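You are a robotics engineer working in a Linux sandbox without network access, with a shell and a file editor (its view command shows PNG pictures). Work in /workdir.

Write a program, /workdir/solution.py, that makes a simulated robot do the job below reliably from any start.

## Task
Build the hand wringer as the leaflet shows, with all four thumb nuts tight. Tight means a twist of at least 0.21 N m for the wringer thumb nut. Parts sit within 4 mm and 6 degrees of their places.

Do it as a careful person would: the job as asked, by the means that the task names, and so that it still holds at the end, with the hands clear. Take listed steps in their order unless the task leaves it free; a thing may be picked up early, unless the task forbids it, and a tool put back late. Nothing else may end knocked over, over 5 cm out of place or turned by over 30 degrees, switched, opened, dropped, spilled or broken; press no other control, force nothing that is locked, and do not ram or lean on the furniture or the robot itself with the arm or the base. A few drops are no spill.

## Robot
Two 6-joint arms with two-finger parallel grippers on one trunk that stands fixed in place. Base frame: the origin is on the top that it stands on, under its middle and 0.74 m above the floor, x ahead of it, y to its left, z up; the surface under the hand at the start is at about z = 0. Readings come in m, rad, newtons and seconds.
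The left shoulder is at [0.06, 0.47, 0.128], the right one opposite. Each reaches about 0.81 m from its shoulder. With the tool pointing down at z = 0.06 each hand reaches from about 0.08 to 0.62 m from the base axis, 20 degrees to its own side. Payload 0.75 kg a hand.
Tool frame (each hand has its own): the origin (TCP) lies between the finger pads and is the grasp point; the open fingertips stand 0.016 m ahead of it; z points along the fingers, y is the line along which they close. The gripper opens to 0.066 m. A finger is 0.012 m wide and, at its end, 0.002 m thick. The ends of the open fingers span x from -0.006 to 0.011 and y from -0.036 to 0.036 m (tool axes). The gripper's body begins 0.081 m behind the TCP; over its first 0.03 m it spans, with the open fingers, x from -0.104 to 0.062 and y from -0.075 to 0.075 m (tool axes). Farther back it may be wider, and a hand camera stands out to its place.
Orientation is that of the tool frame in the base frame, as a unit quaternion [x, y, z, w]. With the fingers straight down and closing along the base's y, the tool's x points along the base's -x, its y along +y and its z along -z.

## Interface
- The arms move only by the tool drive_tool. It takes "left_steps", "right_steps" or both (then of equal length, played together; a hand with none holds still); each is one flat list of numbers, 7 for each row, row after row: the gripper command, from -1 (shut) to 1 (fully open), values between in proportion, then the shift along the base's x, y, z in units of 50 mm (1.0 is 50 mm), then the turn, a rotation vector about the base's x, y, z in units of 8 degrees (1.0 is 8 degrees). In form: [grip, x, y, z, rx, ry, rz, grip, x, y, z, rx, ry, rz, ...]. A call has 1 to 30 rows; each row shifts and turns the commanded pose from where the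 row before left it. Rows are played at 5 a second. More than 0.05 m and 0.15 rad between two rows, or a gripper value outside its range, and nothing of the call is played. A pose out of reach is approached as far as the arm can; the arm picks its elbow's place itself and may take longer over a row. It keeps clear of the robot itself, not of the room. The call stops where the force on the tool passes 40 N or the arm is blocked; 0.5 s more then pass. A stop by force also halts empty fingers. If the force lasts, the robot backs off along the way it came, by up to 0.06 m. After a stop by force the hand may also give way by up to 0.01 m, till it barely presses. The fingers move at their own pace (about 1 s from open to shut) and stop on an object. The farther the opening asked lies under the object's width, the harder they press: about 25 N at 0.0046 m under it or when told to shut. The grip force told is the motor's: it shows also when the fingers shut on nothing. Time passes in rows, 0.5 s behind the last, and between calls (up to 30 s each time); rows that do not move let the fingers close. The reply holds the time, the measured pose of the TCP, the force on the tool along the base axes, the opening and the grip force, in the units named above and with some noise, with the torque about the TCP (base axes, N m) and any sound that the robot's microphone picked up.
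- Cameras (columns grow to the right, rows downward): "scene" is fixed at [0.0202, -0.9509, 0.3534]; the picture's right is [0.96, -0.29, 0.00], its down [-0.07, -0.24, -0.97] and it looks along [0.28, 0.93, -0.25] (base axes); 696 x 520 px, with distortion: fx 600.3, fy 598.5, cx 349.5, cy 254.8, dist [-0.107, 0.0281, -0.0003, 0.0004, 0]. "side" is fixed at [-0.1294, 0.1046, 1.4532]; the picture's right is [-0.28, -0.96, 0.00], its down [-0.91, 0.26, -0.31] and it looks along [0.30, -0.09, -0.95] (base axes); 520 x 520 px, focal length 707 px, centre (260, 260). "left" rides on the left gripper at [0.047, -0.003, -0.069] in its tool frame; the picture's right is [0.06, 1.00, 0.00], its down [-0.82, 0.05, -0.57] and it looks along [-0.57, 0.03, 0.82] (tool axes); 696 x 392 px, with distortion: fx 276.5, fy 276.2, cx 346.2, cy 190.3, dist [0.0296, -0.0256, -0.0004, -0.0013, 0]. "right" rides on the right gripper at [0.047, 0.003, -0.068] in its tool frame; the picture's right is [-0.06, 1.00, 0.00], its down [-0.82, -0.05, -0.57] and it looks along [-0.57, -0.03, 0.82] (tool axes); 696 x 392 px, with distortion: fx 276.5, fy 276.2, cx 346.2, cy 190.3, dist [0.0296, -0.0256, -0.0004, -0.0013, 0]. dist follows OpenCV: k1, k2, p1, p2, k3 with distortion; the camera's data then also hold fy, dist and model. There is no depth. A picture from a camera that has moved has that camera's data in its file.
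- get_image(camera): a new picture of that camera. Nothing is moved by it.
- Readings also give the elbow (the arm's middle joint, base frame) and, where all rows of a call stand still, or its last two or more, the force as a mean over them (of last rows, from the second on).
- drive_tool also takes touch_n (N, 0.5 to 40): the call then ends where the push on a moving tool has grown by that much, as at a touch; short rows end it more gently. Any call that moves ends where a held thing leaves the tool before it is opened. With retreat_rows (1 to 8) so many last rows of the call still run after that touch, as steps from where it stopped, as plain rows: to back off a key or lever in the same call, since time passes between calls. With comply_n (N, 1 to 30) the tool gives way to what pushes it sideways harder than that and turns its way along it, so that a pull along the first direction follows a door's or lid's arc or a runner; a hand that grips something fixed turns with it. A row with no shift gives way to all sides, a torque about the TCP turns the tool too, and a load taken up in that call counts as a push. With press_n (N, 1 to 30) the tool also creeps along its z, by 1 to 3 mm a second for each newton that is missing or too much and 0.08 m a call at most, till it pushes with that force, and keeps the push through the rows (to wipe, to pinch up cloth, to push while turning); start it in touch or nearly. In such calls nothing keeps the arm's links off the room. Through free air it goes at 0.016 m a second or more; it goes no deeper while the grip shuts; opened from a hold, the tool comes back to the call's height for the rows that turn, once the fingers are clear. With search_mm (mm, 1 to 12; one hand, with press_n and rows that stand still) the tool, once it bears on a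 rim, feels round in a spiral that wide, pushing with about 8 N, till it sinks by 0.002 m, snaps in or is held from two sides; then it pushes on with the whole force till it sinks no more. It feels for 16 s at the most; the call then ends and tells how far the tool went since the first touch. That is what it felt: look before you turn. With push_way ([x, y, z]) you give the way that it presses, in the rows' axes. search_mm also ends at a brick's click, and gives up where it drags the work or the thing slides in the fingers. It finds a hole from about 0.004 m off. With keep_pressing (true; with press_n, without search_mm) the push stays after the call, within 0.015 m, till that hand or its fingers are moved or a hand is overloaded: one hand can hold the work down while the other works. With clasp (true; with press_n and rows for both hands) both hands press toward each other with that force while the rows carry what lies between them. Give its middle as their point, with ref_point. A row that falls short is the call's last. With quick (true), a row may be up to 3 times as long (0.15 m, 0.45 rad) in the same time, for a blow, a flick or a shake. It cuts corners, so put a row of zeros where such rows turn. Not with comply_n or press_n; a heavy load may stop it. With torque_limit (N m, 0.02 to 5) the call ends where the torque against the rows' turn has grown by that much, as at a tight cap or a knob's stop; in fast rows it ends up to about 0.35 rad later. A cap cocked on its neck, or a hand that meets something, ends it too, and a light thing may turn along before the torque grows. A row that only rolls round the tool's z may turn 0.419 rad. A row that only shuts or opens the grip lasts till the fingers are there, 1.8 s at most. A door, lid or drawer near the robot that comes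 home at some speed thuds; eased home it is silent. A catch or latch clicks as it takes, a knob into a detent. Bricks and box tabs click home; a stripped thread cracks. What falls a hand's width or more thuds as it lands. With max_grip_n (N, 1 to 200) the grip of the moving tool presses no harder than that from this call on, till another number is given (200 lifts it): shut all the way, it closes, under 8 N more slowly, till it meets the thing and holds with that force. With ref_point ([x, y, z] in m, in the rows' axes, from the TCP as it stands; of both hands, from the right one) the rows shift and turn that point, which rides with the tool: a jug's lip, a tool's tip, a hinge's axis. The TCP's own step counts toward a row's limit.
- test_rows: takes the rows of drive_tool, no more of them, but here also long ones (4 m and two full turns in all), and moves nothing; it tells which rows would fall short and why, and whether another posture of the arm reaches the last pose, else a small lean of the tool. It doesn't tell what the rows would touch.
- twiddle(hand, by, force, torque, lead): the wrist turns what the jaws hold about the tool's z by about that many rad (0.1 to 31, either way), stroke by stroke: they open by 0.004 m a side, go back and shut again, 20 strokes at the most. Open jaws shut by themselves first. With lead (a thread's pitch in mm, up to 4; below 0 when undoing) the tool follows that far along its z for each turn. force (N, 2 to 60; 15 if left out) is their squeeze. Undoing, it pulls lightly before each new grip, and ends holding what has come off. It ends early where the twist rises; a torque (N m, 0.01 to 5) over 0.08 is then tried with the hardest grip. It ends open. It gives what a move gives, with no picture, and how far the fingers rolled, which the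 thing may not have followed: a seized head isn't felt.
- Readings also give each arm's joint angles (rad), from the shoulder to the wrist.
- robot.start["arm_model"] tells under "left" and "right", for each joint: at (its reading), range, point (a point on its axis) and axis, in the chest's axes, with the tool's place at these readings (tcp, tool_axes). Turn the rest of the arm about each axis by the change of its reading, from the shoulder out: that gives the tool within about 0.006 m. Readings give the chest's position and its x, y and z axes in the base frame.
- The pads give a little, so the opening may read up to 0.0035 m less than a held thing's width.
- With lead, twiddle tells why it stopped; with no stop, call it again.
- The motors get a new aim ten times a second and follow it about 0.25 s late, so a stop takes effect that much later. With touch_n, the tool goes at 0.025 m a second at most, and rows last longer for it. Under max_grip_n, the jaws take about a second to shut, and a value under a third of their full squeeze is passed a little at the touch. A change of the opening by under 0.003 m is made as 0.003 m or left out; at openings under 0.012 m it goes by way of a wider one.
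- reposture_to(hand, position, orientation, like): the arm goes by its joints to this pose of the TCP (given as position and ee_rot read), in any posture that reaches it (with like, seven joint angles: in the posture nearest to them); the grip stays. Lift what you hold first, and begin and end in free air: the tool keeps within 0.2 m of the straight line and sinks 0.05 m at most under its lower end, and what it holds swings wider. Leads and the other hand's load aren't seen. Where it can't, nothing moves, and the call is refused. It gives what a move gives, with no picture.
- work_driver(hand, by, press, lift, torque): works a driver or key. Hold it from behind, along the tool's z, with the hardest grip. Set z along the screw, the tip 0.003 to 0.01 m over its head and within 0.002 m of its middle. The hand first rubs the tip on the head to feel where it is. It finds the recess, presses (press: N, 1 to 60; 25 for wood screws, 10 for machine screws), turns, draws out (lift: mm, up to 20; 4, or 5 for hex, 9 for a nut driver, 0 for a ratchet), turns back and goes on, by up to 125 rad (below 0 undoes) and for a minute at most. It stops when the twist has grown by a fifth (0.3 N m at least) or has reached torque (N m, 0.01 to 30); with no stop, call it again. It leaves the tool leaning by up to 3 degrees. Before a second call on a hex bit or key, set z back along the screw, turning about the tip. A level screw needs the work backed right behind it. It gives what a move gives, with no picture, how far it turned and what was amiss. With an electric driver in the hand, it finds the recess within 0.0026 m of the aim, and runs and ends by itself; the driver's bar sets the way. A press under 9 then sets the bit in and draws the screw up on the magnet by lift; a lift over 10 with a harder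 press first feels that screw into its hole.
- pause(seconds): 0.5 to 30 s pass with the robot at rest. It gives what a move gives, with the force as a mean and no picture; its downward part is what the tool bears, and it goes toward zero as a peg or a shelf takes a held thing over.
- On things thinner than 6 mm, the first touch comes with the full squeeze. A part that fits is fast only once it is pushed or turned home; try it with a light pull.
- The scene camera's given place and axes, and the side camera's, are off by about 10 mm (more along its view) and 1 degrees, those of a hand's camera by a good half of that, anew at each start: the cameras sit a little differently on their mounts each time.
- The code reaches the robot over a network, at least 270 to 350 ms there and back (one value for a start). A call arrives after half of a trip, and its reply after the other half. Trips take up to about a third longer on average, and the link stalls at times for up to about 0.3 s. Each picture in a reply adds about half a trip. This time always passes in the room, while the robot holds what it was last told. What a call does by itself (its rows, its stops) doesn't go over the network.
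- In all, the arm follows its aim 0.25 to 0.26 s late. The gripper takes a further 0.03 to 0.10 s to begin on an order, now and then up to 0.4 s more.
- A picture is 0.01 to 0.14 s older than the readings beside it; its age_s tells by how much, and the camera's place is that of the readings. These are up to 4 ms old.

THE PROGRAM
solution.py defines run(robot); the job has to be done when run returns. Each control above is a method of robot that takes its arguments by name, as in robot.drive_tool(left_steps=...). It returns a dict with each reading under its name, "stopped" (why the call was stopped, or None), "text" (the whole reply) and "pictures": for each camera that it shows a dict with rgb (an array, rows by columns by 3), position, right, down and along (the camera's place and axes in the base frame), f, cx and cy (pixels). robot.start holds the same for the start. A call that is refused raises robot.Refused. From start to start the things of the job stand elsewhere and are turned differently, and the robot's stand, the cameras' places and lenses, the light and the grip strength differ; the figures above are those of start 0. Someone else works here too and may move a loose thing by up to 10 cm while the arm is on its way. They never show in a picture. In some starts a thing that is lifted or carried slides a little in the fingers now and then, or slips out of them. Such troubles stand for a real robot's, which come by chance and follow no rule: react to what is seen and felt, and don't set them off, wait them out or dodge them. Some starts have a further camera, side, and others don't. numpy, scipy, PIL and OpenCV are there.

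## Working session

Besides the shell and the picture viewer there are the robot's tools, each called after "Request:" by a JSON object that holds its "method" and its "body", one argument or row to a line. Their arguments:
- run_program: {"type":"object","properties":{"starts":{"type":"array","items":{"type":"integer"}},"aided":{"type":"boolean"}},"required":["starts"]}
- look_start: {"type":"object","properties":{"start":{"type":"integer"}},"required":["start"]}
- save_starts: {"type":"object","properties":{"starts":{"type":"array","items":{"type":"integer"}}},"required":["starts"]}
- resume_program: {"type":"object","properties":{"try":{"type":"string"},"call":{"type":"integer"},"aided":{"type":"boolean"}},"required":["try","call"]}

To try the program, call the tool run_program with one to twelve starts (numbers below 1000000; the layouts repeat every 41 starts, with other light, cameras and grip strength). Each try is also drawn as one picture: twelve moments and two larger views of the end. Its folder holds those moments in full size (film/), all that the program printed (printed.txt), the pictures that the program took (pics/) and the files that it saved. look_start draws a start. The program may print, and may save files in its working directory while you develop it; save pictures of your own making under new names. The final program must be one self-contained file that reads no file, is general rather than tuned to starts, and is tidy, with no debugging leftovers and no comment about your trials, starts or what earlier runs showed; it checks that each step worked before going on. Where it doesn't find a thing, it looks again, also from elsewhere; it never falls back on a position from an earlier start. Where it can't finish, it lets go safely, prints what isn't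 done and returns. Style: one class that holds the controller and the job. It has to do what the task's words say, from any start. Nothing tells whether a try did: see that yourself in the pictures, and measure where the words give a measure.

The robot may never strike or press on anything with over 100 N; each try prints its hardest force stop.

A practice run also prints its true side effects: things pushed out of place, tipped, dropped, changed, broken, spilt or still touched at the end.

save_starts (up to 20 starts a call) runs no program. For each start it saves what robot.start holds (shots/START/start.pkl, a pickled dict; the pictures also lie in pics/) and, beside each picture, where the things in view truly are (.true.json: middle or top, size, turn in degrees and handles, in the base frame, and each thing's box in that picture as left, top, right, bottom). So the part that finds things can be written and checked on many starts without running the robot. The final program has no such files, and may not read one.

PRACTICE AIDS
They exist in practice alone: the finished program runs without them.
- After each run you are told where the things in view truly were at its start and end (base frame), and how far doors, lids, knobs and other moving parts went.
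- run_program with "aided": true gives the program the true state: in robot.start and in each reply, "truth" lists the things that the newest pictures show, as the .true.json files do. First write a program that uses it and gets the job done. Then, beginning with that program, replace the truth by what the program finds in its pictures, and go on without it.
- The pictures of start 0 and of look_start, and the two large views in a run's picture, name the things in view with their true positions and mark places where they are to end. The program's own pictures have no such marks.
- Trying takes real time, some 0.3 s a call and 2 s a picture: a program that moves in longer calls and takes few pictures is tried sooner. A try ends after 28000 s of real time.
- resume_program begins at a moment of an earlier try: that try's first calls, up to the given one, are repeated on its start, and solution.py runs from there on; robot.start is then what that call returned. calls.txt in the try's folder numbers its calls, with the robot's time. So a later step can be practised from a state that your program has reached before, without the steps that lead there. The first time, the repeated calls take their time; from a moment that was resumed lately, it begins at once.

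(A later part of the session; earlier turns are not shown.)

```bash
cd /workdir && sed -n 1,420p src/y_job.py
```

```text
# ---------------------------------------------------------------- the job

FRICTION = np.array([5, 2, 7, 2.3, 2, 4.5]) * 1e-3
LOAD_FRICTION = np.array([0, 1.7, 0, 0, 0, 0]) * 1e-3
SAG = np.array([0, 3, 3, 12, 12, 0]) * 1e-3
FREE_PACE, CARRY_PACE, NEAR_PACE, TOUCH_PACE = 36 * MM, 24 * MM, 10 * MM, 3 * MM
SURVEY_SPOTS = [(-0.14, 0.29), (0.02, 0.29), (-0.2, 0.08), (-0.14, 0.42), (-0.24, -0.08), (-0.1, -0.12), (0.03, -0.25),
                (-0.11, -0.28), (-0.25, -0.25), (-0.2, -0.42), (-0.06, -0.45), (0.07, -0.42)]
SEARCH_ORDER = (DRIVE_ROLLER, PRESSURE_ROLLER, YOKE, PAN, BUFFER, NUT, SHORT_BLOCK, TALL_BLOCK)
CLOSE_LOOKS = [(0.3, -0.2), (-0.15, 0.25), (0.65, 0.2), (0.1, -0.65)]
RELAY_COST = 2.5
AIM_OFFSETS = np.array([(0, 0, 0), (1, 1, 0), (-1, -1, 0), (1, -1, 0), (-1, 1, 0)]) * 1.4 * MM
FREE_RUN, LAST_RUN = 28.0, 18.0
SNUG_TORQUE, TIGHT_TORQUE, FIRM_TORQUE = 0.2, 0.22, 0.33


class Setback(Exception):
    """A step did not work out and has to be done again."""


class Stopped(Setback):
    """A move ended before its goal."""


class Twisted(Stopped):
    """A turn ended because the torque against it had grown as far as allowed."""


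class OutOfReach(Setback):
    """There is no grasp that takes a part nearer to its place."""


class Wringer:
    def __init__(self, robot):
        self.robot = robot
        self.arms = [make_arm(robot.start, hand) for hand in ('left', 'right')]
        self.station, self.base, self.parts, self.last_seen = None, None, [], {}
        self.may_have_shifted, self.is_just_located, self.shunned, self.misses = False, True, [], Counter()
        self.read(robot.start)
        for arm in self.arms:
            arm.window = make_view(robot.start['pictures'][arm.hand])
            arm.window.stated, arm.window.reading = arm.window.pose, arm.read
            arm.stated = inverse(arm.read) @ arm.window.stated
            self.set_mount(arm, arm.stated.copy())
            arm.errors, arm.drag, arm.held, arm.opening = np.zeros(18), np.zeros(6), None, FULL_OPENING
            arm.mat = np.array([0.1, 0.2, 5.0])
            arm.command, arm.is_unsure = self.command_for(arm, arm.joints), True
            arm.home = joints_for(arm, frame((0.26, 0.43 * arm.side, 0.3), np.diag([-1.0, 1, -1])))[0]

    # ------------------------------------------------------------ driving the arms

    def read(self, reply):
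        for arm in self.arms:
            axes = Rotation.from_quat(reply[arm.hand + '_ee_rot']).as_matrix()
            arm.read = frame(arm.bias + reply[arm.hand + '_position'], axes)
            arm.joints, arm.width = joints_for(arm, arm.read)[0], reply[arm.hand + '_width']
        return reply

    @staticmethod
    def command_for(arm, joints):
        """The pose to command so that the soft joints come to rest at these angles, given the way they last moved."""
        torques = gravity_torques(arm, joints, arm.held.part.kind.mass if arm.held else 0)
        return linkage(arm, joints + arm.drag * (FRICTION + LOAD_FRICTION * abs(torques)) - SAG * torques).tool

    def drive(self, arm, rows, **options):
        grip = 2 * min(arm.opening / FULL_OPENING, 1) - 1
        steps = [float(value) for row in rows for value in (grip, *row[:3] / 0.05, *np.degrees(row[3:]) / 8)]
        try:
            return self.read(self.robot.drive_tool(**{arm.hand + '_steps': steps}, **options))
        except self.robot.Refused as refusal:
            return {'stopped': f'refused ({refusal})'}

    def follow(self, arm, path, trust=0.5, opening=None, **options):
        """Drives along joint angles, a row each, after bringing the fingers to an opening if one is given.

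        What is then missing corrects the belief about the commanded pose, by the share trust."""
        rows, aims, before = [], [], arm.joints
        if opening is not None:
            arm.opening, rows, aims = opening, [np.zeros(6)], [arm.command]
        for joints in path:
            arm.drag, before = np.clip(arm.drag + (joints - before) / 0.002, -1, 1), joints
            aim = self.command_for(arm, joints)
            step = step_between(arm.command, aim)
            count = int(max(np.linalg.norm(step[:3]) / 0.048, np.linalg.norm(step[3:]) / 0.148)) + 1
            rows += [step / count] * count
            aims += [nudged(arm.command, step * (k + 1) / count) for k in range(count)]
            arm.command = aim
        rows, aims = rows + [np.zeros(6)], aims + [arm.command]
        for first in range(0, len(rows), 30):
            stop = self.drive(arm, rows[first:first + 30], **options)['stopped']
            if not stop and gap_between(arm.read, aims[first:first + 30][-1])[0] > 0.045:
                stop = 'it fell short of its way'
            if stop and 'torque grew' in stop:
                arm.command, arm.is_unsure = arm.read, True
                raise Twisted(stop)
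            if stop:
                arm.command, arm.is_unsure = self.command_for(arm, arm.joints), True
                self.may_have_shifted = True
                raise Stopped(f'the {arm.hand} arm was stopped: {stop}')
        if trust:
            missing = step_between(arm.command, self.command_for(arm, arm.joints))
            arm.command, arm.is_unsure = nudged(arm.command, missing * (1 if arm.is_unsure else trust)), False

    def tool(self, arm):
        return true_tool(arm, arm.joints)

    def glide(self, arm, poses, pace=NEAR_PACE, trust=0.5, **options):
        """Moves the tool along straight lines through one or more poses."""
        corners = [self.tool(arm), *np.reshape(poses, (-1, 4, 4))]
        path, spare = readings_for(arm, np.concatenate([line_between(a, b, pace) for a, b in zip(corners, corners[1:])]))
        if spare.min() < -0.15 or abs(np.diff(np.r_[[arm.joints], path], axis=0)).max() > 0.8:
            raise Setback(f'a straight way is out of the {arm.hand} arm\'s reach')
        self.follow(arm, path, trust, **options)

    def settle(self, arm, pose, run_up, tolerance=0.5 * MM):
        """Brings the tool exactly to a pose: by the same short run of all joints, till friction is allowed for."""
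        target = readings_for(arm, pose)[0]
        run = target - readings_for(arm, shifted(pose, run_up))[0]
        start = target - np.where(run < 0, -1, 1) * np.maximum(abs(run), 0.007)
        for _ in range(4):
            self.follow(arm, [*joint_line(arm, arm.joints, start, NEAR_PACE), start,
                              *joint_line(arm, start, target, 5 * MM)], trust=0.9)
            missing = step_between(self.tool(arm), pose)
            if np.linalg.norm(missing[:2]) < tolerance and np.linalg.norm(missing[2:] * (1, 0.2, 0.2, 0.2)) < 2 * MM:
                break

    def things(self, *left_out):
        """All that is known to stand on the table."""
        things = [Record(shape=ROBOT_FEET, pose=frame())]
        if self.station is None:
            return things + [Record(shape=UNSEEN_CLUTTER, pose=frame())]
        things += [Record(shape=STATION, pose=self.base), Record(shape=FIXTURES, pose=self.station),
                   Record(shape=LEAFLET, pose=self.station @ LEAFLET_POSE)]
        left_out += tuple(arm.held.part for arm in self.arms if arm.held)
        return things + [each for each in self.parts if all(each is not other for other in left_out)]

    def room(self, *extra):
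        """What the hands have to keep clear of."""
        return make_room([*self.things(), Record(shape=WALLS, pose=frame()), *extra],
                         frame() if self.station is None else self.station, self.shunned)

    def other(self, arm):
        return self.arms[arm is self.arms[0]]

    def travel(self, arm, goals):
        """Moves through free air to the first of some sets of joint angles that there is a way to."""
        room = self.room(*arm_bodies(self.other(arm), self.other(arm).joints))
        for margin, goal in product((AMPLE, 6 * MM), goals):
            route = find_route(room, arm, hand_bodies(max(arm.width, arm.opening), arm.held), arm.joints, goal, margin)
            if route is not None:
                path = [arm.joints] + [joints for start, end in zip([arm.joints] + route, route)
                                       for joints in joint_line(arm, start, end, CARRY_PACE if arm.held else FREE_PACE)]
                easing = [path[-1] + share * (path[-2:][0] - path[-1]) for share in (0.45, 0.15, 0)]
                return self.follow(arm, path[1:-1] + easing)
        raise Setback(f'there is no free way for the {arm.hand} arm')

    def travel_to(self, arm, pose):
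        self.travel(arm, [readings_for(arm, pose)[0]])

    def make_way_for(self, arm):
        other = self.other(arm)
        if abs(other.joints - other.home)[:3].max() > 0.1:
            self.travel(other, [other.home])

    def set_opening(self, arm, opening, **options):
        arm.opening = opening
        self.drive(arm, [np.zeros(6)] * 2, **options)

    # ------------------------------------------------------------ looking

    def snap(self, arm):
        view = make_view(self.robot.get_image(camera=arm.hand)['pictures'][arm.hand])
        view.arm, view.stated, view.reading, view.width = arm, view.pose, arm.read, arm.width
        arm.joints = self.located(view).joints
        return view

    @staticmethod
    def located(view):
        """The view, with its camera where the arm's calibration puts it and without the fingers."""
        view.joints = joints_for(view.arm, view.stated @ inverse(view.arm.stated))[0]
        tool = true_tool(view.arm, view.joints)
        view.pose = tool @ camera_mount(view.arm, view.arm.errors)
        mask_fingers(view, tool, view.width)
        return view

    @staticmethod
    def set_mount(arm, mount):
        """Notes where the camera sits on the tool, and with that its window between the open fingers."""
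        arm.mount = arm.window.pose = mount
        mask_fingers(arm.window, frame(), FULL_OPENING)

    def look_at(self, arm, points, distance, direction=-Z):
        room, bodies = self.room(), hand_bodies(FULL_OPENING)
        self.travel(arm, islice((joints for joints in viewpoints(arm, points, distance, np.array(direction, float))
                                 if clearance(room, bodies, true_tool(arm, joints)) >= AMPLE), 3))
        if arm.opening < FULL_OPENING:
            self.set_opening(arm, FULL_OPENING)
        return self.snap(arm)

    def find_station(self):
        arm = self.arms[1]
        self.make_way_for(arm)
        for x, y in product((0.4, 0.28), (0, -0.15, 0.15)):
            view = self.look_at(arm, patch_around((x, y, 0.05), 0.12), 0.36, (0, 0.5, -1))
            pose, score = search_station(view, frame((x, y, MAT_TOP)), 0.2)
            if score > 0.6:
                return pose
        raise Setback('the base of the wringer is nowhere to be seen')

    def calibrate_hands(self):
        """Finds the station, and from it how the hands and their cameras truly lie."""
        station, views = self.find_station(), []
        for arm in self.arms[::-1]:
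            self.make_way_for(arm)
            own = [self.look_at(arm, carry(station, STATION.corners), distance, (ahead, -across * arm.side, -1))
                   for distance, ahead, across in ((0.28, 0, 0.4), (0.28, 0.7, 0.2), (0.42, 0.7, 1.1), (0.4, -0.1, 1.3),
                                                   (0.26, 0, 0.9))]
            arm.stated[:3, 3], arm.bias = find_bias([arm.window, *own])
            self.set_mount(arm, find_camera_mount(own, arm.stated, FULL_OPENING))
            views += own
        fits = [fit_station(view, search_station(self.located(view), station, 0.04)[0]) for view in views]
        for _ in range(3):
            best = {arm.hand: max(fit.support for view, fit in zip(views, fits) if view.arm is arm) for arm in self.arms}
            sightings = [make_sighting(view.arm, view, fit) for view, fit in zip(views, fits)
                         if fit.support > 0.85 * best[view.arm.hand]]
            station = calibrate(self.arms, sightings, station)
            fits = [fit_station(self.located(view), station) for view in views]
        self.station = self.base = station
        for arm in self.arms:
            arm.mat = mat_tints([view for view in views if view.arm is arm], station)
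        self.last_seen = {kind.name: carry(station, kind.usual) for kind in LEAFLET_ORDER if kind.usual}

    def locate_base(self):
        """Looks whether the wringer's base, which stands loose on the mat, has been shifted with all that is on it."""
        arm = max(self.arms, key=lambda each: abs(each.joints - each.home)[:3].max())
        self.make_way_for(arm)
        view = self.look_at(arm, carry(self.base, STATION.corners), 0.3, (0.5, -0.4 * arm.side, -1))
        shape, nuts = self.built()
        stayed, moved = fit_pose(view, shape, self.base, firmness(0.7, 0.25), nuts, 5), fit_standing(view, shape, self.base, nuts)
        level = frame((*moved.pose[:2, 3], MAT_TOP), yawed(heading(moved.pose[:, 0])))
        shift, turned = gap_between(self.base, level)
        if moved.support > max(stayed.support, 0.4) and (shift > 2.5 * MM or turned > 1):
            for part in self.fitted():
                part.pose = level @ inverse(self.base) @ part.pose
            self.base = level
        self.is_just_located = max(moved.support, stayed.support) > 0.4

    def built(self):
        """The shape of the wringer as far as it is built, and apart from it the nuts, whose height changes."""
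        parts = [Record(shape=part.shape, pose=inverse(self.base) @ part.pose) for part in self.fitted() if part.kind is not NUT]
        return joined(STATION, parts), [part for part in self.fitted() if part.kind is NUT]

    # ------------------------------------------------------------ keeping track of the loose parts

    def loose(self, kind):
        return [part for part in self.parts if part.kind is kind and not part.is_fitted]

    def fitted(self):
        return [part for part in self.parts if part.is_fitted]

    def stack(self):
        """The wringer's base and the parts that are fitted on it."""
        return [Record(shape=STATION, pose=self.base), *self.fitted()]

    def missing(self, kind):
        return len(kind.places) - sum(part.kind is kind for part in self.parts)

    def forget(self, part):
        self.parts = [each for each in self.parts if each is not part]
        self.last_seen[part.kind.name] = grounded(self.station, part.shape, part.pose)[:3, 3]

    def examine(self, view, part, reach):
        """Finds a loose part again within reach of where it was; forgets it if it is not there."""
        things = self.things(part)
        covers = covers_of(view, things, part.pose, radius_of(part.shape))
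        fit = fit_lying(view, part.kind, self.station, part.pose, covers, 8)
        if reach or fit.rating < SURE:
            rival = search_part(view, part.kind, self.station, part.pose[:3, 3], reach or 0.01, things)
            is_other = any(overlap(part.shape, rival.pose, each.pose) for each in self.loose(part.kind) if each is not part)
            fit = rival if rival.rating > fit.rating + 0.04 and not is_other else fit
        if is_overturned(view, part.kind, fit.pose):
            fit = fit_lying(view, NUT, self.station, grounded(self.station, NUT.shape, fit.pose @ NUT_OVERTURNED), covers)
        if fit.rating < DOUBTFUL - 0.05:
            self.misses[part.kind.name] += 1
            self.forget(part)
            return False
        part.pose = aligned(part.kind, fit.pose, part.pose)
        return True

    def confirm(self, view, part):
        """Whether a view that shows only some of a large part bears out its pose."""
        covers = covers_of(view, self.things(part), part.pose, radius_of(part.shape))
        fit = fit_pose(view, part.shape, part.pose, firmness(1.5, 0.5), covers, 8)
        return fit.support > 0.33 and gap_between(fit.pose, part.pose)[0] < 4 * MM

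    def check_parts(self, view, besides=None):
        """Brings up to date those loose parts that a view shows well."""
        for part in self.parts:
            distance = np.linalg.norm(part.pose[:3, 3] - view.pose[:3, 3])
            if not part.is_fitted and part is not besides and distance < 0.3:
                covers = covers_of(view, self.things(part), part.pose, radius_of(part.shape))
                if visible_edges(view, part.shape, part.pose, covers).share > 0.9:
                    self.examine(view, part, 0)

    def survey(self, kinds):
        """Looks over the table, first where parts were last seen, till all parts of these kinds are known."""
        views = []
        for offset in ((0, 0), (-0.06, 0.07), (0.05, -0.06), (-0.06, -0.07)):
            spots = list(carry(self.station, [(x + offset[0], y + offset[1], 0.01) for x, y in SURVEY_SPOTS]))
            while spots:
                wanted = [kind for kind in SEARCH_ORDER if self.missing(kind) and any(kind is each for each in kinds)]
                if not wanted:
                    return
                near = self.last_seen.get(wanted[0].name, spots[0])
                spots.sort(key=lambda spot: np.linalg.norm(spot - near) + 0.3 * (spot[1] * near[1] < 0))
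                batch, spots = spots[:4], spots[4:]
                for spot in sorted(batch, key=lambda spot: -spot[1]):
                    arm = self.arms[int(spot[1] < self.station[1, 3])]
                    self.make_way_for(arm)
                    views = views[-7:] + [self.look_at(arm, patch_around(spot, 0.1), 0.29)]
                    if any(offset):
                        self.check_parts(views[-1])
                for kind in SEARCH_ORDER:
                    self.collect(views[-6:], kind)

    def collect(self, views, kind):
        """Adds the missing parts of a kind that the views show; a doubtful one gets a close look first."""
        if self.missing(kind):
            for fit in hunt(views, kind, self.station, self.things(), self.missing(kind), self.last_seen.get(kind.name)):
                part = Record(kind=kind, shape=kind.shape, pose=fit.pose, is_fitted=False, is_tight=False, leeway=0)
                self.parts.append(part)
                if fit.rating < SURE:
                    self.examine(self.look_closely(part), part, 0.015)

    def look_closely(self, part, arm=None):
        """A near view of a part, from another side after each time that one of its kind was not made out."""
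        arm = arm or self.arms[int(part.pose[1, 3] < self.station[1, 3])]
        ahead, across = CLOSE_LOOKS[self.misses[part.kind.name] % len(CLOSE_LOOKS)]
        self.make_way_for(arm)
        corners = carry(part.pose, part.shape.corners)
        return self.look_at(arm, corners, 0.13 + radius_of(part.shape), (ahead, across * arm.side, -1))

    # ------------------------------------------------------------ moving the parts

    def goals_for(self, kind, place):
        """The part's place, then poses on the mat that lead to it in one and in two more moves."""
        room = self.room()
        goal = make_goal(self.base @ place @ kind.symmetries, kind.way_in @ self.base[:3, :3].T, lean=50, is_final=True,
                         needs_top_view=kind is BUFFER)
        for _ in range(4):
            if len(goal.poses):
                yield goal
                goal = relay_goal(self.arms, room, kind, self.station, goal)

    def choose(self, parts, goals):
        """The best way to bring one of some parts to the nearest goal that any of them can get to."""
        room, best = self.room(), Record(cost=np.inf)
        for moves, goal in enumerate(goals):
            for part, arm in product(parts, self.arms):
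                plan = plan_transfer(arm, room, part, goal)
                plan.cost += RELAY_COST * moves
                best = min(best, plan, key=lambda each: each.cost)
            if best.cost < RELAY_COST * (moves + 2):
                break
        return best

    @contextmanager
    def working_at(self, tool):
        """Notes a pose of the tool as one to shun if what is done there goes wrong."""
        try:
            yield
        except Setback:
            self.shunned.append(tool)
            raise

    def pick(self, plan):
        arm, part, kind = plan.arm, plan.part, plan.part.kind
        self.make_way_for(arm)
        before = part.pose
        if kind.is_large and not self.examine(self.look_closely(part, arm), part, 0.02):
            raise Setback(f'the {kind.name} is no longer where it was')
        arm.opening = min(plan.width + 2 * PICK_GAP, FULL_OPENING)
        self.travel_to(arm, backed_off(part.pose @ plan.grasp, PICK_BACK))
        view = self.snap(arm)
        if not (self.confirm(view, part) if kind.is_large else self.examine(view, part, 0.02)):
            raise Setback(f'the {kind.name} is no longer where it was')
        self.check_parts(view, part)
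        tool, (shift, turned) = part.pose @ plan.grasp, gap_between(before, part.pose)
        is_blocked = crowding(self.room(), tool, arm.opening, [], PICK_BACK / 2, part.leeway + MM) == np.inf
        if shift > 12 * MM or turned > 15 or is_blocked:
            raise Setback(f'the {kind.name} lies otherwise than it seemed')
        self.settle(arm, backed_off(tool, 12 * MM), -14 * MM * tool[:3, 2], 1 * MM)
        self.glide(arm, tool, 4 * MM, trust=0)
        if gap_between(self.tool(arm), tool)[0] > 6.5 * MM:
            self.glide(arm, backed_off(tool, PICK_BACK))
            raise Setback(f'the fingers did not get round the {kind.name}')
        self.grip(arm, part, inverse(plan.grasp), plan.width)
        self.glide(arm, arm.held.way_up)
        self.check_grip(arm)
        arm.held.is_askew, arm.held.first = self.has_slid(arm.held, 6.5 * MM), arm.held.pose

    def grip(self, arm, part, meant, width):
        """Shuts the fingers on a part. They centre it and square it up; otherwise it stays as it lay."""
        self.set_opening(arm, 0, max_grip_n=part.kind.squeeze)
        lying = step_between(meant, inverse(self.tool(arm)) @ part.pose)
        arm.held = Record(part=part, shape=part.shape, pose=nudged(meant, lying * (1, 0, 1, 0, 1, 0)), first=meant, width=width,
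                          taken_at=self.tool(arm))
        arm.held.way_up = way_up(arm, self.room(), self.tool(arm), is_under(self.stack(), self.station, part))
        if not -5 * MM < arm.width - width < 3 * MM:
            raise Setback(f'the fingers did not close on the {part.kind.name} as they should')

    def is_holding(self, arm):
        """Whether the fingers shut on their part, not on nothing or on a rod."""
        self.set_opening(arm, 0)
        return arm.width > np.clip(arm.held.width - 9 * MM, 1 * MM, 9 * MM)

    @staticmethod
    def has_slid(held, limit):
        """Whether a soft part has slid or swung in the fingers so far that its pose there cannot be trusted."""
        slid, swung = gap_between(held.first, held.pose)
```

```bash
cd /workdir && sed -n 420,860p src/y_job.py
```

```text
        slid, swung = gap_between(held.first, held.pose)
        return held.part.kind.squash > 0 and (slid > limit or swung > 12)

    def check_grip(self, arm):
        """Measures how the part sits in the fingers; gives the view."""
        held, kind, view = arm.held, arm.held.part.kind, self.snap(arm)
        fit = fit_held(view, kind, self.tool(arm), held.pose, [Record(shape=STATION, pose=self.base)])
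        if fit.support < (0.25 if kind.is_large else 0.4) or arm.width < 1 * MM:
            raise Setback(f'the {kind.name} is not in the fingers as it should be')
        held.pose = aligned(kind, inverse(self.tool(arm)) @ fit.pose, held.pose)
        if is_overturned(view, kind, fit.pose):
            held.pose = held.pose @ NUT_OVERTURNED
            raise Setback(f'the {kind.name} is the other way up')
        return view

    def deliver(self, arm, goals):
        """Brings the held part to the nearest goal that its grip allows; tells whether that was its place."""
        room, grasp = self.room(), Record(pose=inverse(arm.held.pose), width=arm.width + 2 * MM)
        best = (np.inf, None, None)
        for moves, goal in enumerate(goals):
            if goal.is_final and arm.held.is_askew:
                continue
            cost, index = make_approach(arm, room, goal, [grasp], 2.5 * MM).best_with(0)
            best = min(best, (cost + RELAY_COST * moves, goal, goal.poses[index]), key=lambda each: each[0])
            if best[0] < RELAY_COST * (moves + 2):
                break
        cost, goal, target = best
        if cost == np.inf:
            raise Setback(f'the {arm.held.part.kind.name} cannot be put anywhere with this grip')
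        with self.working_at(self.tool_for(arm, target)):
            (self.seat if goal.is_final else self.put_down)(arm, target, goal.way)
        return goal.is_final

    def tool_for(self, arm, pose):
        return pose @ inverse(arm.held.pose)

    def let_go(self, arm, way=()):
        """Opens the fingers a little and draws the hand back, or out along a way; the part is noted where it was let go."""
        part, tool = arm.held.part, self.tool(arm)
        part.pose = tool @ arm.held.pose
        self.set_opening(arm, min(arm.width + 2 * PLACE_GAP + 2 * MM, FULL_OPENING), max_grip_n=200)
        arm.held = None
        self.glide(arm, [shifted(tool, offset) for offset in way[::-1]] or backed_off(tool, PLACE_BACK), 8 * MM)
        return part

    def put_down(self, arm, target, way):
        self.travel_to(arm, self.tool_for(arm, shifted(target, way[0])))
        self.check_grip(arm)
        self.settle(arm, self.tool_for(arm, shifted(target, 7 * MM * Z)), 14 * MM * Z, 2 * MM)
        self.bring(arm, shifted(target, -1 * MM * Z), TOUCH_PACE, trust=0)
        self.leave(arm)

    def leave(self, arm):
        """Lets go of a loose part and looks how it lies; it is forgotten if it is not there."""
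        part = self.let_go(arm)
        part.pose = grounded(self.station, part.shape, part.pose)
        self.examine(self.look_closely(part, arm) if part.kind.is_large else self.snap(arm), part, 0.015)

    def base_in(self, view, shape, covers, least_support=0.28):
        """The pose of the wringer's base as a view has it, which allows for what is left of that hand's errors.

        A view that shows too little of the base will only do right after it has been located."""
        fit = fit_pose(view, shape, self.base, firmness(2, 0.25), covers, 5)
        is_known, self.is_just_located = self.is_just_located, False
        if fit.support < least_support and not is_known:
            self.may_have_shifted = True
            raise Setback('the base of the wringer does not show where it was')
        return self.base if fit.support < least_support else fit.pose

    def take_aim(self, arm, hover):
        """Holds the part near a pose, where the camera sees past it; the base's pose as it is seen from there."""
        tool, room, bodies = self.tool_for(arm, hover), self.room(), hand_bodies(arm.width, arm.held)
        poses = [pose for pose in sighting_poses(arm, tool, self.base, self.fitted(), hover[:3, 3] - 0.02 * Z)
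                 if readings_for(arm, pose)[1] > 0 and clearance(room, bodies, pose) > 8 * MM]
        self.travel(arm, [readings_for(arm, pose)[0] for pose in poses[:3] + [tool]])
        view = self.check_grip(arm)
        return self.base_in(view, STATION, self.fitted() + placed_on(self.tool(arm), [arm.held]))

    def bring(self, arm, poses, pace=NEAR_PACE, trust=0.5):
        self.glide(arm, self.tool_for(arm, poses), pace, trust)

    def line_up(self, arm, place, way):
        """Brings the held part just over its place; gives that place as this hand finds it."""
        target = self.take_aim(arm, shifted(place, way[0])) @ inverse(self.base) @ place
        spare = readings_for(arm, self.tool_for(arm, shifted(target, np.r_[way, [0 * Z]])))[1].min()
        if spare < -0.08 or self.has_slid(arm.held, 5 * MM):
            raise Setback(f'the {arm.held.part.kind.name} has shifted too far in the fingers')
        self.travel_to(arm, self.tool_for(arm, shifted(target, way[0])))
        if arm.held.part.kind.ledge:
            self.bring(arm, shifted(target, way))
        self.settle(arm, self.tool_for(arm, shifted(target, way[-1])), 12 * MM * Z)
        return target

    def seat(self, arm, place, way):
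        """Lowers the held part into its place, and starts afresh where it catches or does not sit right."""
        part = arm.held.part
        for reach in (3.5 * MM, 5 * MM, 6 * MM):
            target = self.line_up(arm, place, way)
            try:
                is_down = self.tip_in(arm, target, reach) if part.kind.ledge else self.slip_on(arm, target, way[-1][2])
            except Setback:
                if self.is_holding(arm):
                    self.lift_off(arm, target, way)
                    raise
                is_down = True
            if is_down and self.release(arm, place, way):
                return
            self.lift_off(arm, target, way)
        self.may_have_shifted = True
        raise Setback(f'the {part.kind.name} does not go into its place')

    def lift_off(self, arm, target, way):
        """Takes the held part back out along its way in, without turning it."""
        self.glide(arm, shifted(self.tool(arm), way[::-1] - Z * (self.tool(arm) @ arm.held.pose - target)[2, 3]), 7 * MM)

    def release(self, arm, place, way):
        """Lets go of a part in its place and tells whether it sits right; if not, it is gripped again."""
        held, part, tool, width = arm.held, arm.held.part, self.tool(arm), arm.width
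        self.let_go(arm, way)
        part.pose, part.is_fitted, opening = place, True, arm.opening
        if self.is_in_place(arm, part):
            return True
        part.is_fitted = False
        if width > 1 * MM:
            arm.opening = opening
            self.travel_to(arm, shifted(tool, way[0]))
            self.glide(arm, shifted(tool, np.r_[way, [0 * Z]]), 5 * MM, trust=0)
            self.set_opening(arm, 0, max_grip_n=part.kind.squeeze)
            arm.held = held
            if arm.width > width - 3 * MM:
                return False
            self.let_go(arm, way)
        self.forget(part)
        raise Setback(f'the {part.kind.name} has not stayed in its place')

    def shows_in_place(self, view, part):
        view.pose = self.base @ inverse(self.base_in(view, STATION, self.fitted(), 0)) @ view.pose
        covers = [each for each in self.stack() if each is not part]
        fit = fit_pose(view, part.shape, part.pose, firmness((2, 2, 1.5), 1), covers, 5)
        is_seen = fit.share > 0.08 and fit.support > (0.33 if part.kind.is_large else 0.46)
        return is_seen and gap_between(fit.pose, part.pose)[0] < 3.8 * MM

    def is_in_place(self, arm, part):
        """Looks whether a part that has been let go sits where it belongs, if need be from a second side."""
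        return (not part.kind.is_large and self.shows_in_place(self.snap(arm), part)
                or self.shows_in_place(self.look_closely(part, arm), part))

    def heights(self, arm, pose):
        """How far the corners of the held part lie above where a pose would have them."""
        held, now = arm.held, self.tool(arm) @ arm.held.pose
        return (carry(now, held.shape.corners) - carry(aligned(held.part.kind, pose, now), held.shape.corners))[:, 2]

    def feel_about(self, arm, pose):
        """Rubs the held part round in a small spiral, so that it finds its way over the rods or between the rails."""
        angles = np.arange(1, 25) * np.pi / 4
        spiral = np.c_[np.cos(angles), np.sin(angles), 0 * angles] * np.linspace(1, 3.5, 24)[:, None] * MM
        self.follow(arm, readings_for(arm, shifted(self.tool_for(arm, pose), np.r_[spiral, [0 * Z]]))[0], trust=0)

    def tip_in(self, arm, target, reach):
        """Gets a part between the pedestals: one end first, which is slid home against its side, then the other."""
        def ways(side):
            steps = [np.r_[0, side * y * reach, ledge + z * MM, np.radians(side * slant), 0, 0]
                     for y, z, slant in ((1, 7, 3), (1, 0, 3), (-1, -0.5, 3), (-0.85, -5, 0), (0, -7, 0))]
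            return self.tool_for(arm, np.array([nudged(target, step) for step in steps]))

        room, bodies, ledge = self.room(), hand_bodies(arm.width), arm.held.part.kind.ledge
        freer = max(ways(1), ways(-1), key=lambda tools: min(clearance(room, bodies, each) for each in tools))
        self.glide(arm, freer, 2 * MM, trust=0)
        for level in np.linspace(ledge - 7 * MM, -1.5 * MM, int(ledge / 0.03) + 2)[1:]:
            self.bring(arm, shifted(target, level * Z), 5 * MM, trust=0)
            if level < 0 and arm.held.part.kind is PAN and self.heights(arm, target).mean() > 1 * MM:
                self.feel_about(arm, shifted(target, level * Z))
            self.check_grip(arm)
            if self.heights(arm, shifted(target, max(level, 0) * Z)).max() > 5.5 * MM + ledge / 12:
                return False
            if level > 0:
                self.settle(arm, self.tool_for(arm, shifted(target, 7 * MM * Z)), 9 * MM * Z, 1 * MM)
        return True

    def sinks_to(self, arm, pose, pace, slack=6.5 * MM):
        """Lowers the held part to a pose; tells whether the hand has followed, if need be after feeling about."""
        self.bring(arm, pose, pace, trust=0)
        if self.heights(arm, pose).mean() > 5.5 * MM and not arm.held.part.kind.squash:
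            self.feel_about(arm, pose)
        return self.heights(arm, pose).mean() < slack

    def goes_along(self, arm, pose, slack):
        """The same, and whether the part has then gone along with the hand."""
        if not self.sinks_to(arm, pose, TOUCH_PACE, slack - 0.5 * MM):
            return False
        self.check_grip(arm)
        return self.heights(arm, pose).max() < slack and not self.has_slid(arm.held, 5 * MM)

    def enter(self, arm, over):
        """Gets the rods under the held part into its bores, if need be by trying a little to each side; gives how deep.

        A soft part may slide in the fingers when it catches, so it has to go along till the rod is right through it."""
        stages = np.array([(16, 7), (23, 8), (33, 10)] if arm.held.part.kind.squash else [(16, 7)]) * MM
        for offset in AIM_OFFSETS:
            if offset.any():
                self.lift_off(arm, over, np.array([4 * MM * Z]))
                self.check_grip(arm)
                if self.has_slid(arm.held, 5 * MM):
                    break
                self.settle(arm, self.tool_for(arm, shifted(over, offset)), 8 * MM * Z)
            if all(self.goes_along(arm, shifted(over, offset - depth * Z), slack) for depth, slack in stages):
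                return stages[-1, 0]
        return 0

    def slip_on(self, arm, target, height):
        """Lowers the held part over the rods in stages and presses it down; tells whether it may be let go.

        A bearing block keeps to the outer side of its play, so as to pass the roller's shoulder.
        A soft part that binds on its rod slides the rest of the way once it is no longer squeezed."""
        kind, depth = arm.held.part.kind, self.enter(arm, shifted(target, height * Z))
        if not depth:
            return False
        outward = 1.3 * MM * Y * np.sign((target - self.base)[1, 3]) * (kind is TALL_BLOCK or kind is SHORT_BLOCK)
        levels = np.linspace(height - depth, (0 if kind.squash else -3) * MM, int(height / 0.026) + 2)[1:]
        is_down = all(self.sinks_to(arm, shifted(target, outward + level * Z), 5 * MM) for level in levels)
        if kind.squash or not is_down:
            return bool(kind.squash)
        self.check_grip(arm)
        return self.heights(arm, target).mean() < 4 * MM

    def transfer(self, parts, goals):
        """Moves one of some parts toward a goal; tells whether it is then in its place."""
        planned, goals = tee(goals)
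        plan = self.choose(parts, planned)
        if plan.cost == np.inf:
            raise OutOfReach(f'no hand can get at a {parts[0].kind.name}')
        with self.working_at(plan.part.pose @ plan.grasp):
            self.pick(plan)
        return self.deliver(plan.arm, goals)

    def advance(self, parts, goals):
        """The same, or else something that makes it possible next time."""
        try:
            return self.transfer(parts, goals)
        except OutOfReach as setback:
            self.note(setback)
            self.make_room_for(min(parts, key=lambda part: part.leeway))

    def places_aside(self, part):
        """The goals for a part that is in the way: poses on the open mat from which it can get to its place."""
        return islice(self.goals_for(part.kind, part.kind.places[-1]), 1, None)

    def make_room_for(self, part):
        """Looks again at a part that no hand can get at; moves a neighbour away, or else allows tighter grasps."""
        if self.examine(self.look_closely(part), part, 0.02):
            gaps = [(distance_to(each.shape, carry(inverse(each.pose) @ part.pose, part.shape.corners)).min(), index)
                    for index, each in enumerate(self.parts) if not each.is_fitted and each is not part]
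            neighbours = [self.parts[index] for gap, index in sorted(gaps) if gap < 0.07]
            part.leeway = min(part.leeway + 1.5 * MM, 4.5 * MM)
            for each in neighbours:
                if self.picking_cost(each) < np.inf:
                    return self.transfer([each], self.places_aside(each))

    def picking_cost(self, part, *extra):
        return min(picking_cost(arm, self.room(*extra), part) for arm in self.arms)

    def clear_the_wheel(self):
        """Moves away those parts that could not be got at or lifted once the drive roller's wheel hangs over them."""
        wheel = Record(shape=DRIVE_ROLLER.shape, pose=self.base @ DRIVE_ROLLER.places[0])
        for _ in range(6):
            self.attempt(self.survey, LEAFLET_ORDER)
            near = [part for part in self.parts if gap_between(part.pose, shifted(wheel.pose, -0.13 * Y))[0] < 0.13]
            shut_in = [part for part in near if not part.is_fitted
                       and (is_under([wheel], self.station, part) or self.picking_cost(part, wheel) > 1.8)]
            if not shut_in:
                return
            part = min(shut_in, key=self.picking_cost)
            self.attempt(self.advance, [part], self.places_aside(part))

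    def install(self, kind, place):
        """Gets a part of this kind into a place, by way of the mat where one move will not do."""
        def step(tries):
            if not self.loose(kind) or tries % 5 == 4:
                self.survey([kind])
            if not self.loose(kind):
                raise Setback(f'there is no {kind.name} to be seen')
            return self.advance(self.loose(kind), self.goals_for(kind, place))

        if not any(self.attempt(step, tries) for tries in range(16)):
            raise Setback(f'the {kind.name} could not be fitted')

    def attempt(self, action, *arguments):
        """Does something; after a setback the hands are freed and it gives None."""
        try:
            self.recover()
            return action(*arguments)
        except (Setback, ArithmeticError, ValueError) as setback:
            self.note(setback)

    def note(self, setback):
        print(setback)

    def recover(self):
        """Frees the hands after a setback: what one still holds is put back, and what it has lost is looked for afresh."""
        for arm in self.arms:
            if arm.held:
                if not self.is_holding(arm):
                    self.forget(self.let_go(arm))
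                    continue
                way = [shifted(arm.held.taken_at, 1 * MM * Z)]
                if gap_between(self.tool(arm), way[0])[0] > LIFT:
                    way = [*arm.held.way_up[::-1], *way]
                    self.travel_to(arm, way[0])
                self.glide(arm, way, 5 * MM, trust=0)
                self.leave(arm)
        if self.may_have_shifted and self.base is not None:
            self.may_have_shifted = False
            self.locate_base()

    # ------------------------------------------------------------ the thumb nuts

    @contextmanager
    def fingers_round(self, nut, level):
        """Keeps open fingers round a nut as if it were at a level; gives the arm and the joint angles of its stroke."""
        arm = self.arms[int(nut.pose[1, 3] < self.base[1, 3])]
        tools = turning_stroke(arm, make_room(self.things(nut), self.station), frame((*nut.pose[:2, 3], MAT_TOP + level * MM)))
        if len(tools) < 3:
            raise Setback('there is no room to turn a thumb nut')
        self.make_way_for(arm)
        arm.opening = NUT_OPENING
        self.travel_to(arm, shifted(tools[len(tools) // 2], LIFT * Z))
        tools = self.base_in(self.snap(arm), *self.built()) @ inverse(self.base) @ tools
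        self.follow(arm, readings_for(arm, shifted(tools[len(tools) // 2::-1], LIFT * Z))[0])
        self.settle(arm, shifted(tools[0], 22 * MM * Z), 12 * MM * Z, 1 * MM)
        try:
            self.glide(arm, tools[0], 4 * MM, trust=0)
            if gap_between(self.tool(arm), tools[0])[0] > 9 * MM:
                raise Setback('the fingers did not get round a thumb nut')
            yield arm, readings_for(arm, tools)[0]
        except Setback:
            self.may_have_shifted = True
            raise
        finally:
            self.set_opening(arm, NUT_OPENING)
            self.glide(arm, shifted(self.tool(arm), LIFT * Z))

    def wind(self, arm, stroke, torque, slowness=1):
        """Turns a nut through one stroke and goes back with open fingers, unless the twist grows to a torque; tells if it did."""
        path = np.concatenate([np.linspace(a, b, slowness + 1)[1:] for a, b in zip(stroke, stroke[1:])])
        start = true_tool(arm, stroke[0])
        if (start - self.tool(arm))[2, 3] > 1.5 * MM:
            self.glide(arm, start, trust=0)
        try:
            self.follow(arm, path, trust=0, opening=0, torque_limit=torque, max_grip_n=200)
            is_stopped = False
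        except Twisted:
            self.follow(arm, [stroke[np.linalg.norm(stroke - arm.joints, axis=1).argmin()]], trust=0)
            is_stopped = True
        if not 23 * MM < arm.width < 30 * MM:
            raise Setback('the fingers did not close on a thumb nut as they should')
        if not is_stopped:
            raised = readings_for(arm, shifted(true_tool(arm, stroke[::-1]), 4 * MM * Z))[0]
            self.follow(arm, [*raised, stroke[0]], opening=NUT_OPENING)
            if gap_between(self.tool(arm), start)[0] > 6 * MM:
                raise Setback('the fingers have strayed from a thumb nut')
        return is_stopped

    def spin_down(self, nut):
        """Runs a nut most of its way down with the fingertips, which pass over the yoke's bar and so have long strokes."""
        with self.fingers_round(nut, NUT_ABOVE_BAR) as (arm, stroke):
            while nut.turned < FREE_RUN and not self.wind(arm, stroke, SNUG_TORQUE):
                nut.turned += STROKE_STEP * (len(stroke) - 1)

    def tighten(self, nut):
        """Turns a nut with a deep grip till the twist stops the hand. It is tight if that comes at once at the next visit.

        That visit begins with a firmer pull, in which weak fingers slip."""
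        with self.fingers_round(nut, NUT_TIGHT) as (arm, stroke):
            count = int(LAST_RUN / (STROKE_STEP * (len(stroke) - 1)))
            pulls = [(stroke[:8], FIRM_TORQUE, 2), (stroke[:8], TIGHT_TORQUE, 2)] * nut.is_snug + [(stroke, SNUG_TORQUE)] * count
            stopped_in = next((index for index, pull in enumerate(pulls) if self.wind(arm, *pull)), np.inf)
        nut.pose = frame((*nut.pose[:2, 3], MAT_TOP + NUT_TIGHT * MM))
        if nut.is_snug and stopped_in < 2:
            nut.is_tight = self.is_in_place(arm, nut)
            self.may_have_shifted |= not nut.is_tight
        nut.is_snug = True

    def tighten_nuts(self):
        """Runs all four nuts down, then goes round them till each has shown that it is tight."""
        nuts = [part for part in self.fitted() if part.kind is NUT]
        for nut in nuts:
            nut.turned, nut.is_snug = 0, False
            for _ in range(2):
                if nut.turned < FREE_RUN / 2:
                    self.attempt(self.spin_down, nut)
        for _ in range(5):
            nuts.reverse()
            for nut in nuts:
                if not nut.is_tight:
                    self.attempt(self.tighten, nut)

    # ------------------------------------------------------------ the whole job

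    def assemble(self):
        """Puts all parts into their places, in the leaflet's order."""
        for _ in range(3):
            if self.station is None:
                self.attempt(self.calibrate_hands)
        if self.station is None:
            raise Setback('the hands could not find their bearings')
        self.attempt(self.survey, LEAFLET_ORDER)
        for kind in LEAFLET_ORDER:
            if kind is DRIVE_ROLLER:
                self.clear_the_wheel()
            for place in kind.places:
                self.install(kind, place)

    def stand_clear(self, arm):
        self.travel(arm, [arm.home])
        return True

    def report(self):
        undone = [f'{kind.name}: {len(kind.places) - count} not fitted' for kind in LEAFLET_ORDER
                  if (count := sum(part.kind is kind for part in self.fitted())) < len(kind.places)]
        if (count := sum(part.is_tight for part in self.parts)) < len(NUT.places):
            undone.append(f'{NUT.name}: {len(NUT.places) - count} not shown to be tight')
        print('Not done: ' + '; '.join(undone) if undone else 'The wringer is built and its four thumb nuts are tight.')

    def build(self):
        try:
            self.assemble()
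            self.tighten_nuts()
        except Setback as setback:
            self.note(setback)
        for arm in sorted(self.arms, key=lambda each: -abs(each.joints - each.home)[:3].max()):
            any(self.attempt(self.stand_clear, arm) for _ in range(3))
        self.report()


def run(robot):
    Wringer(robot).build()
```

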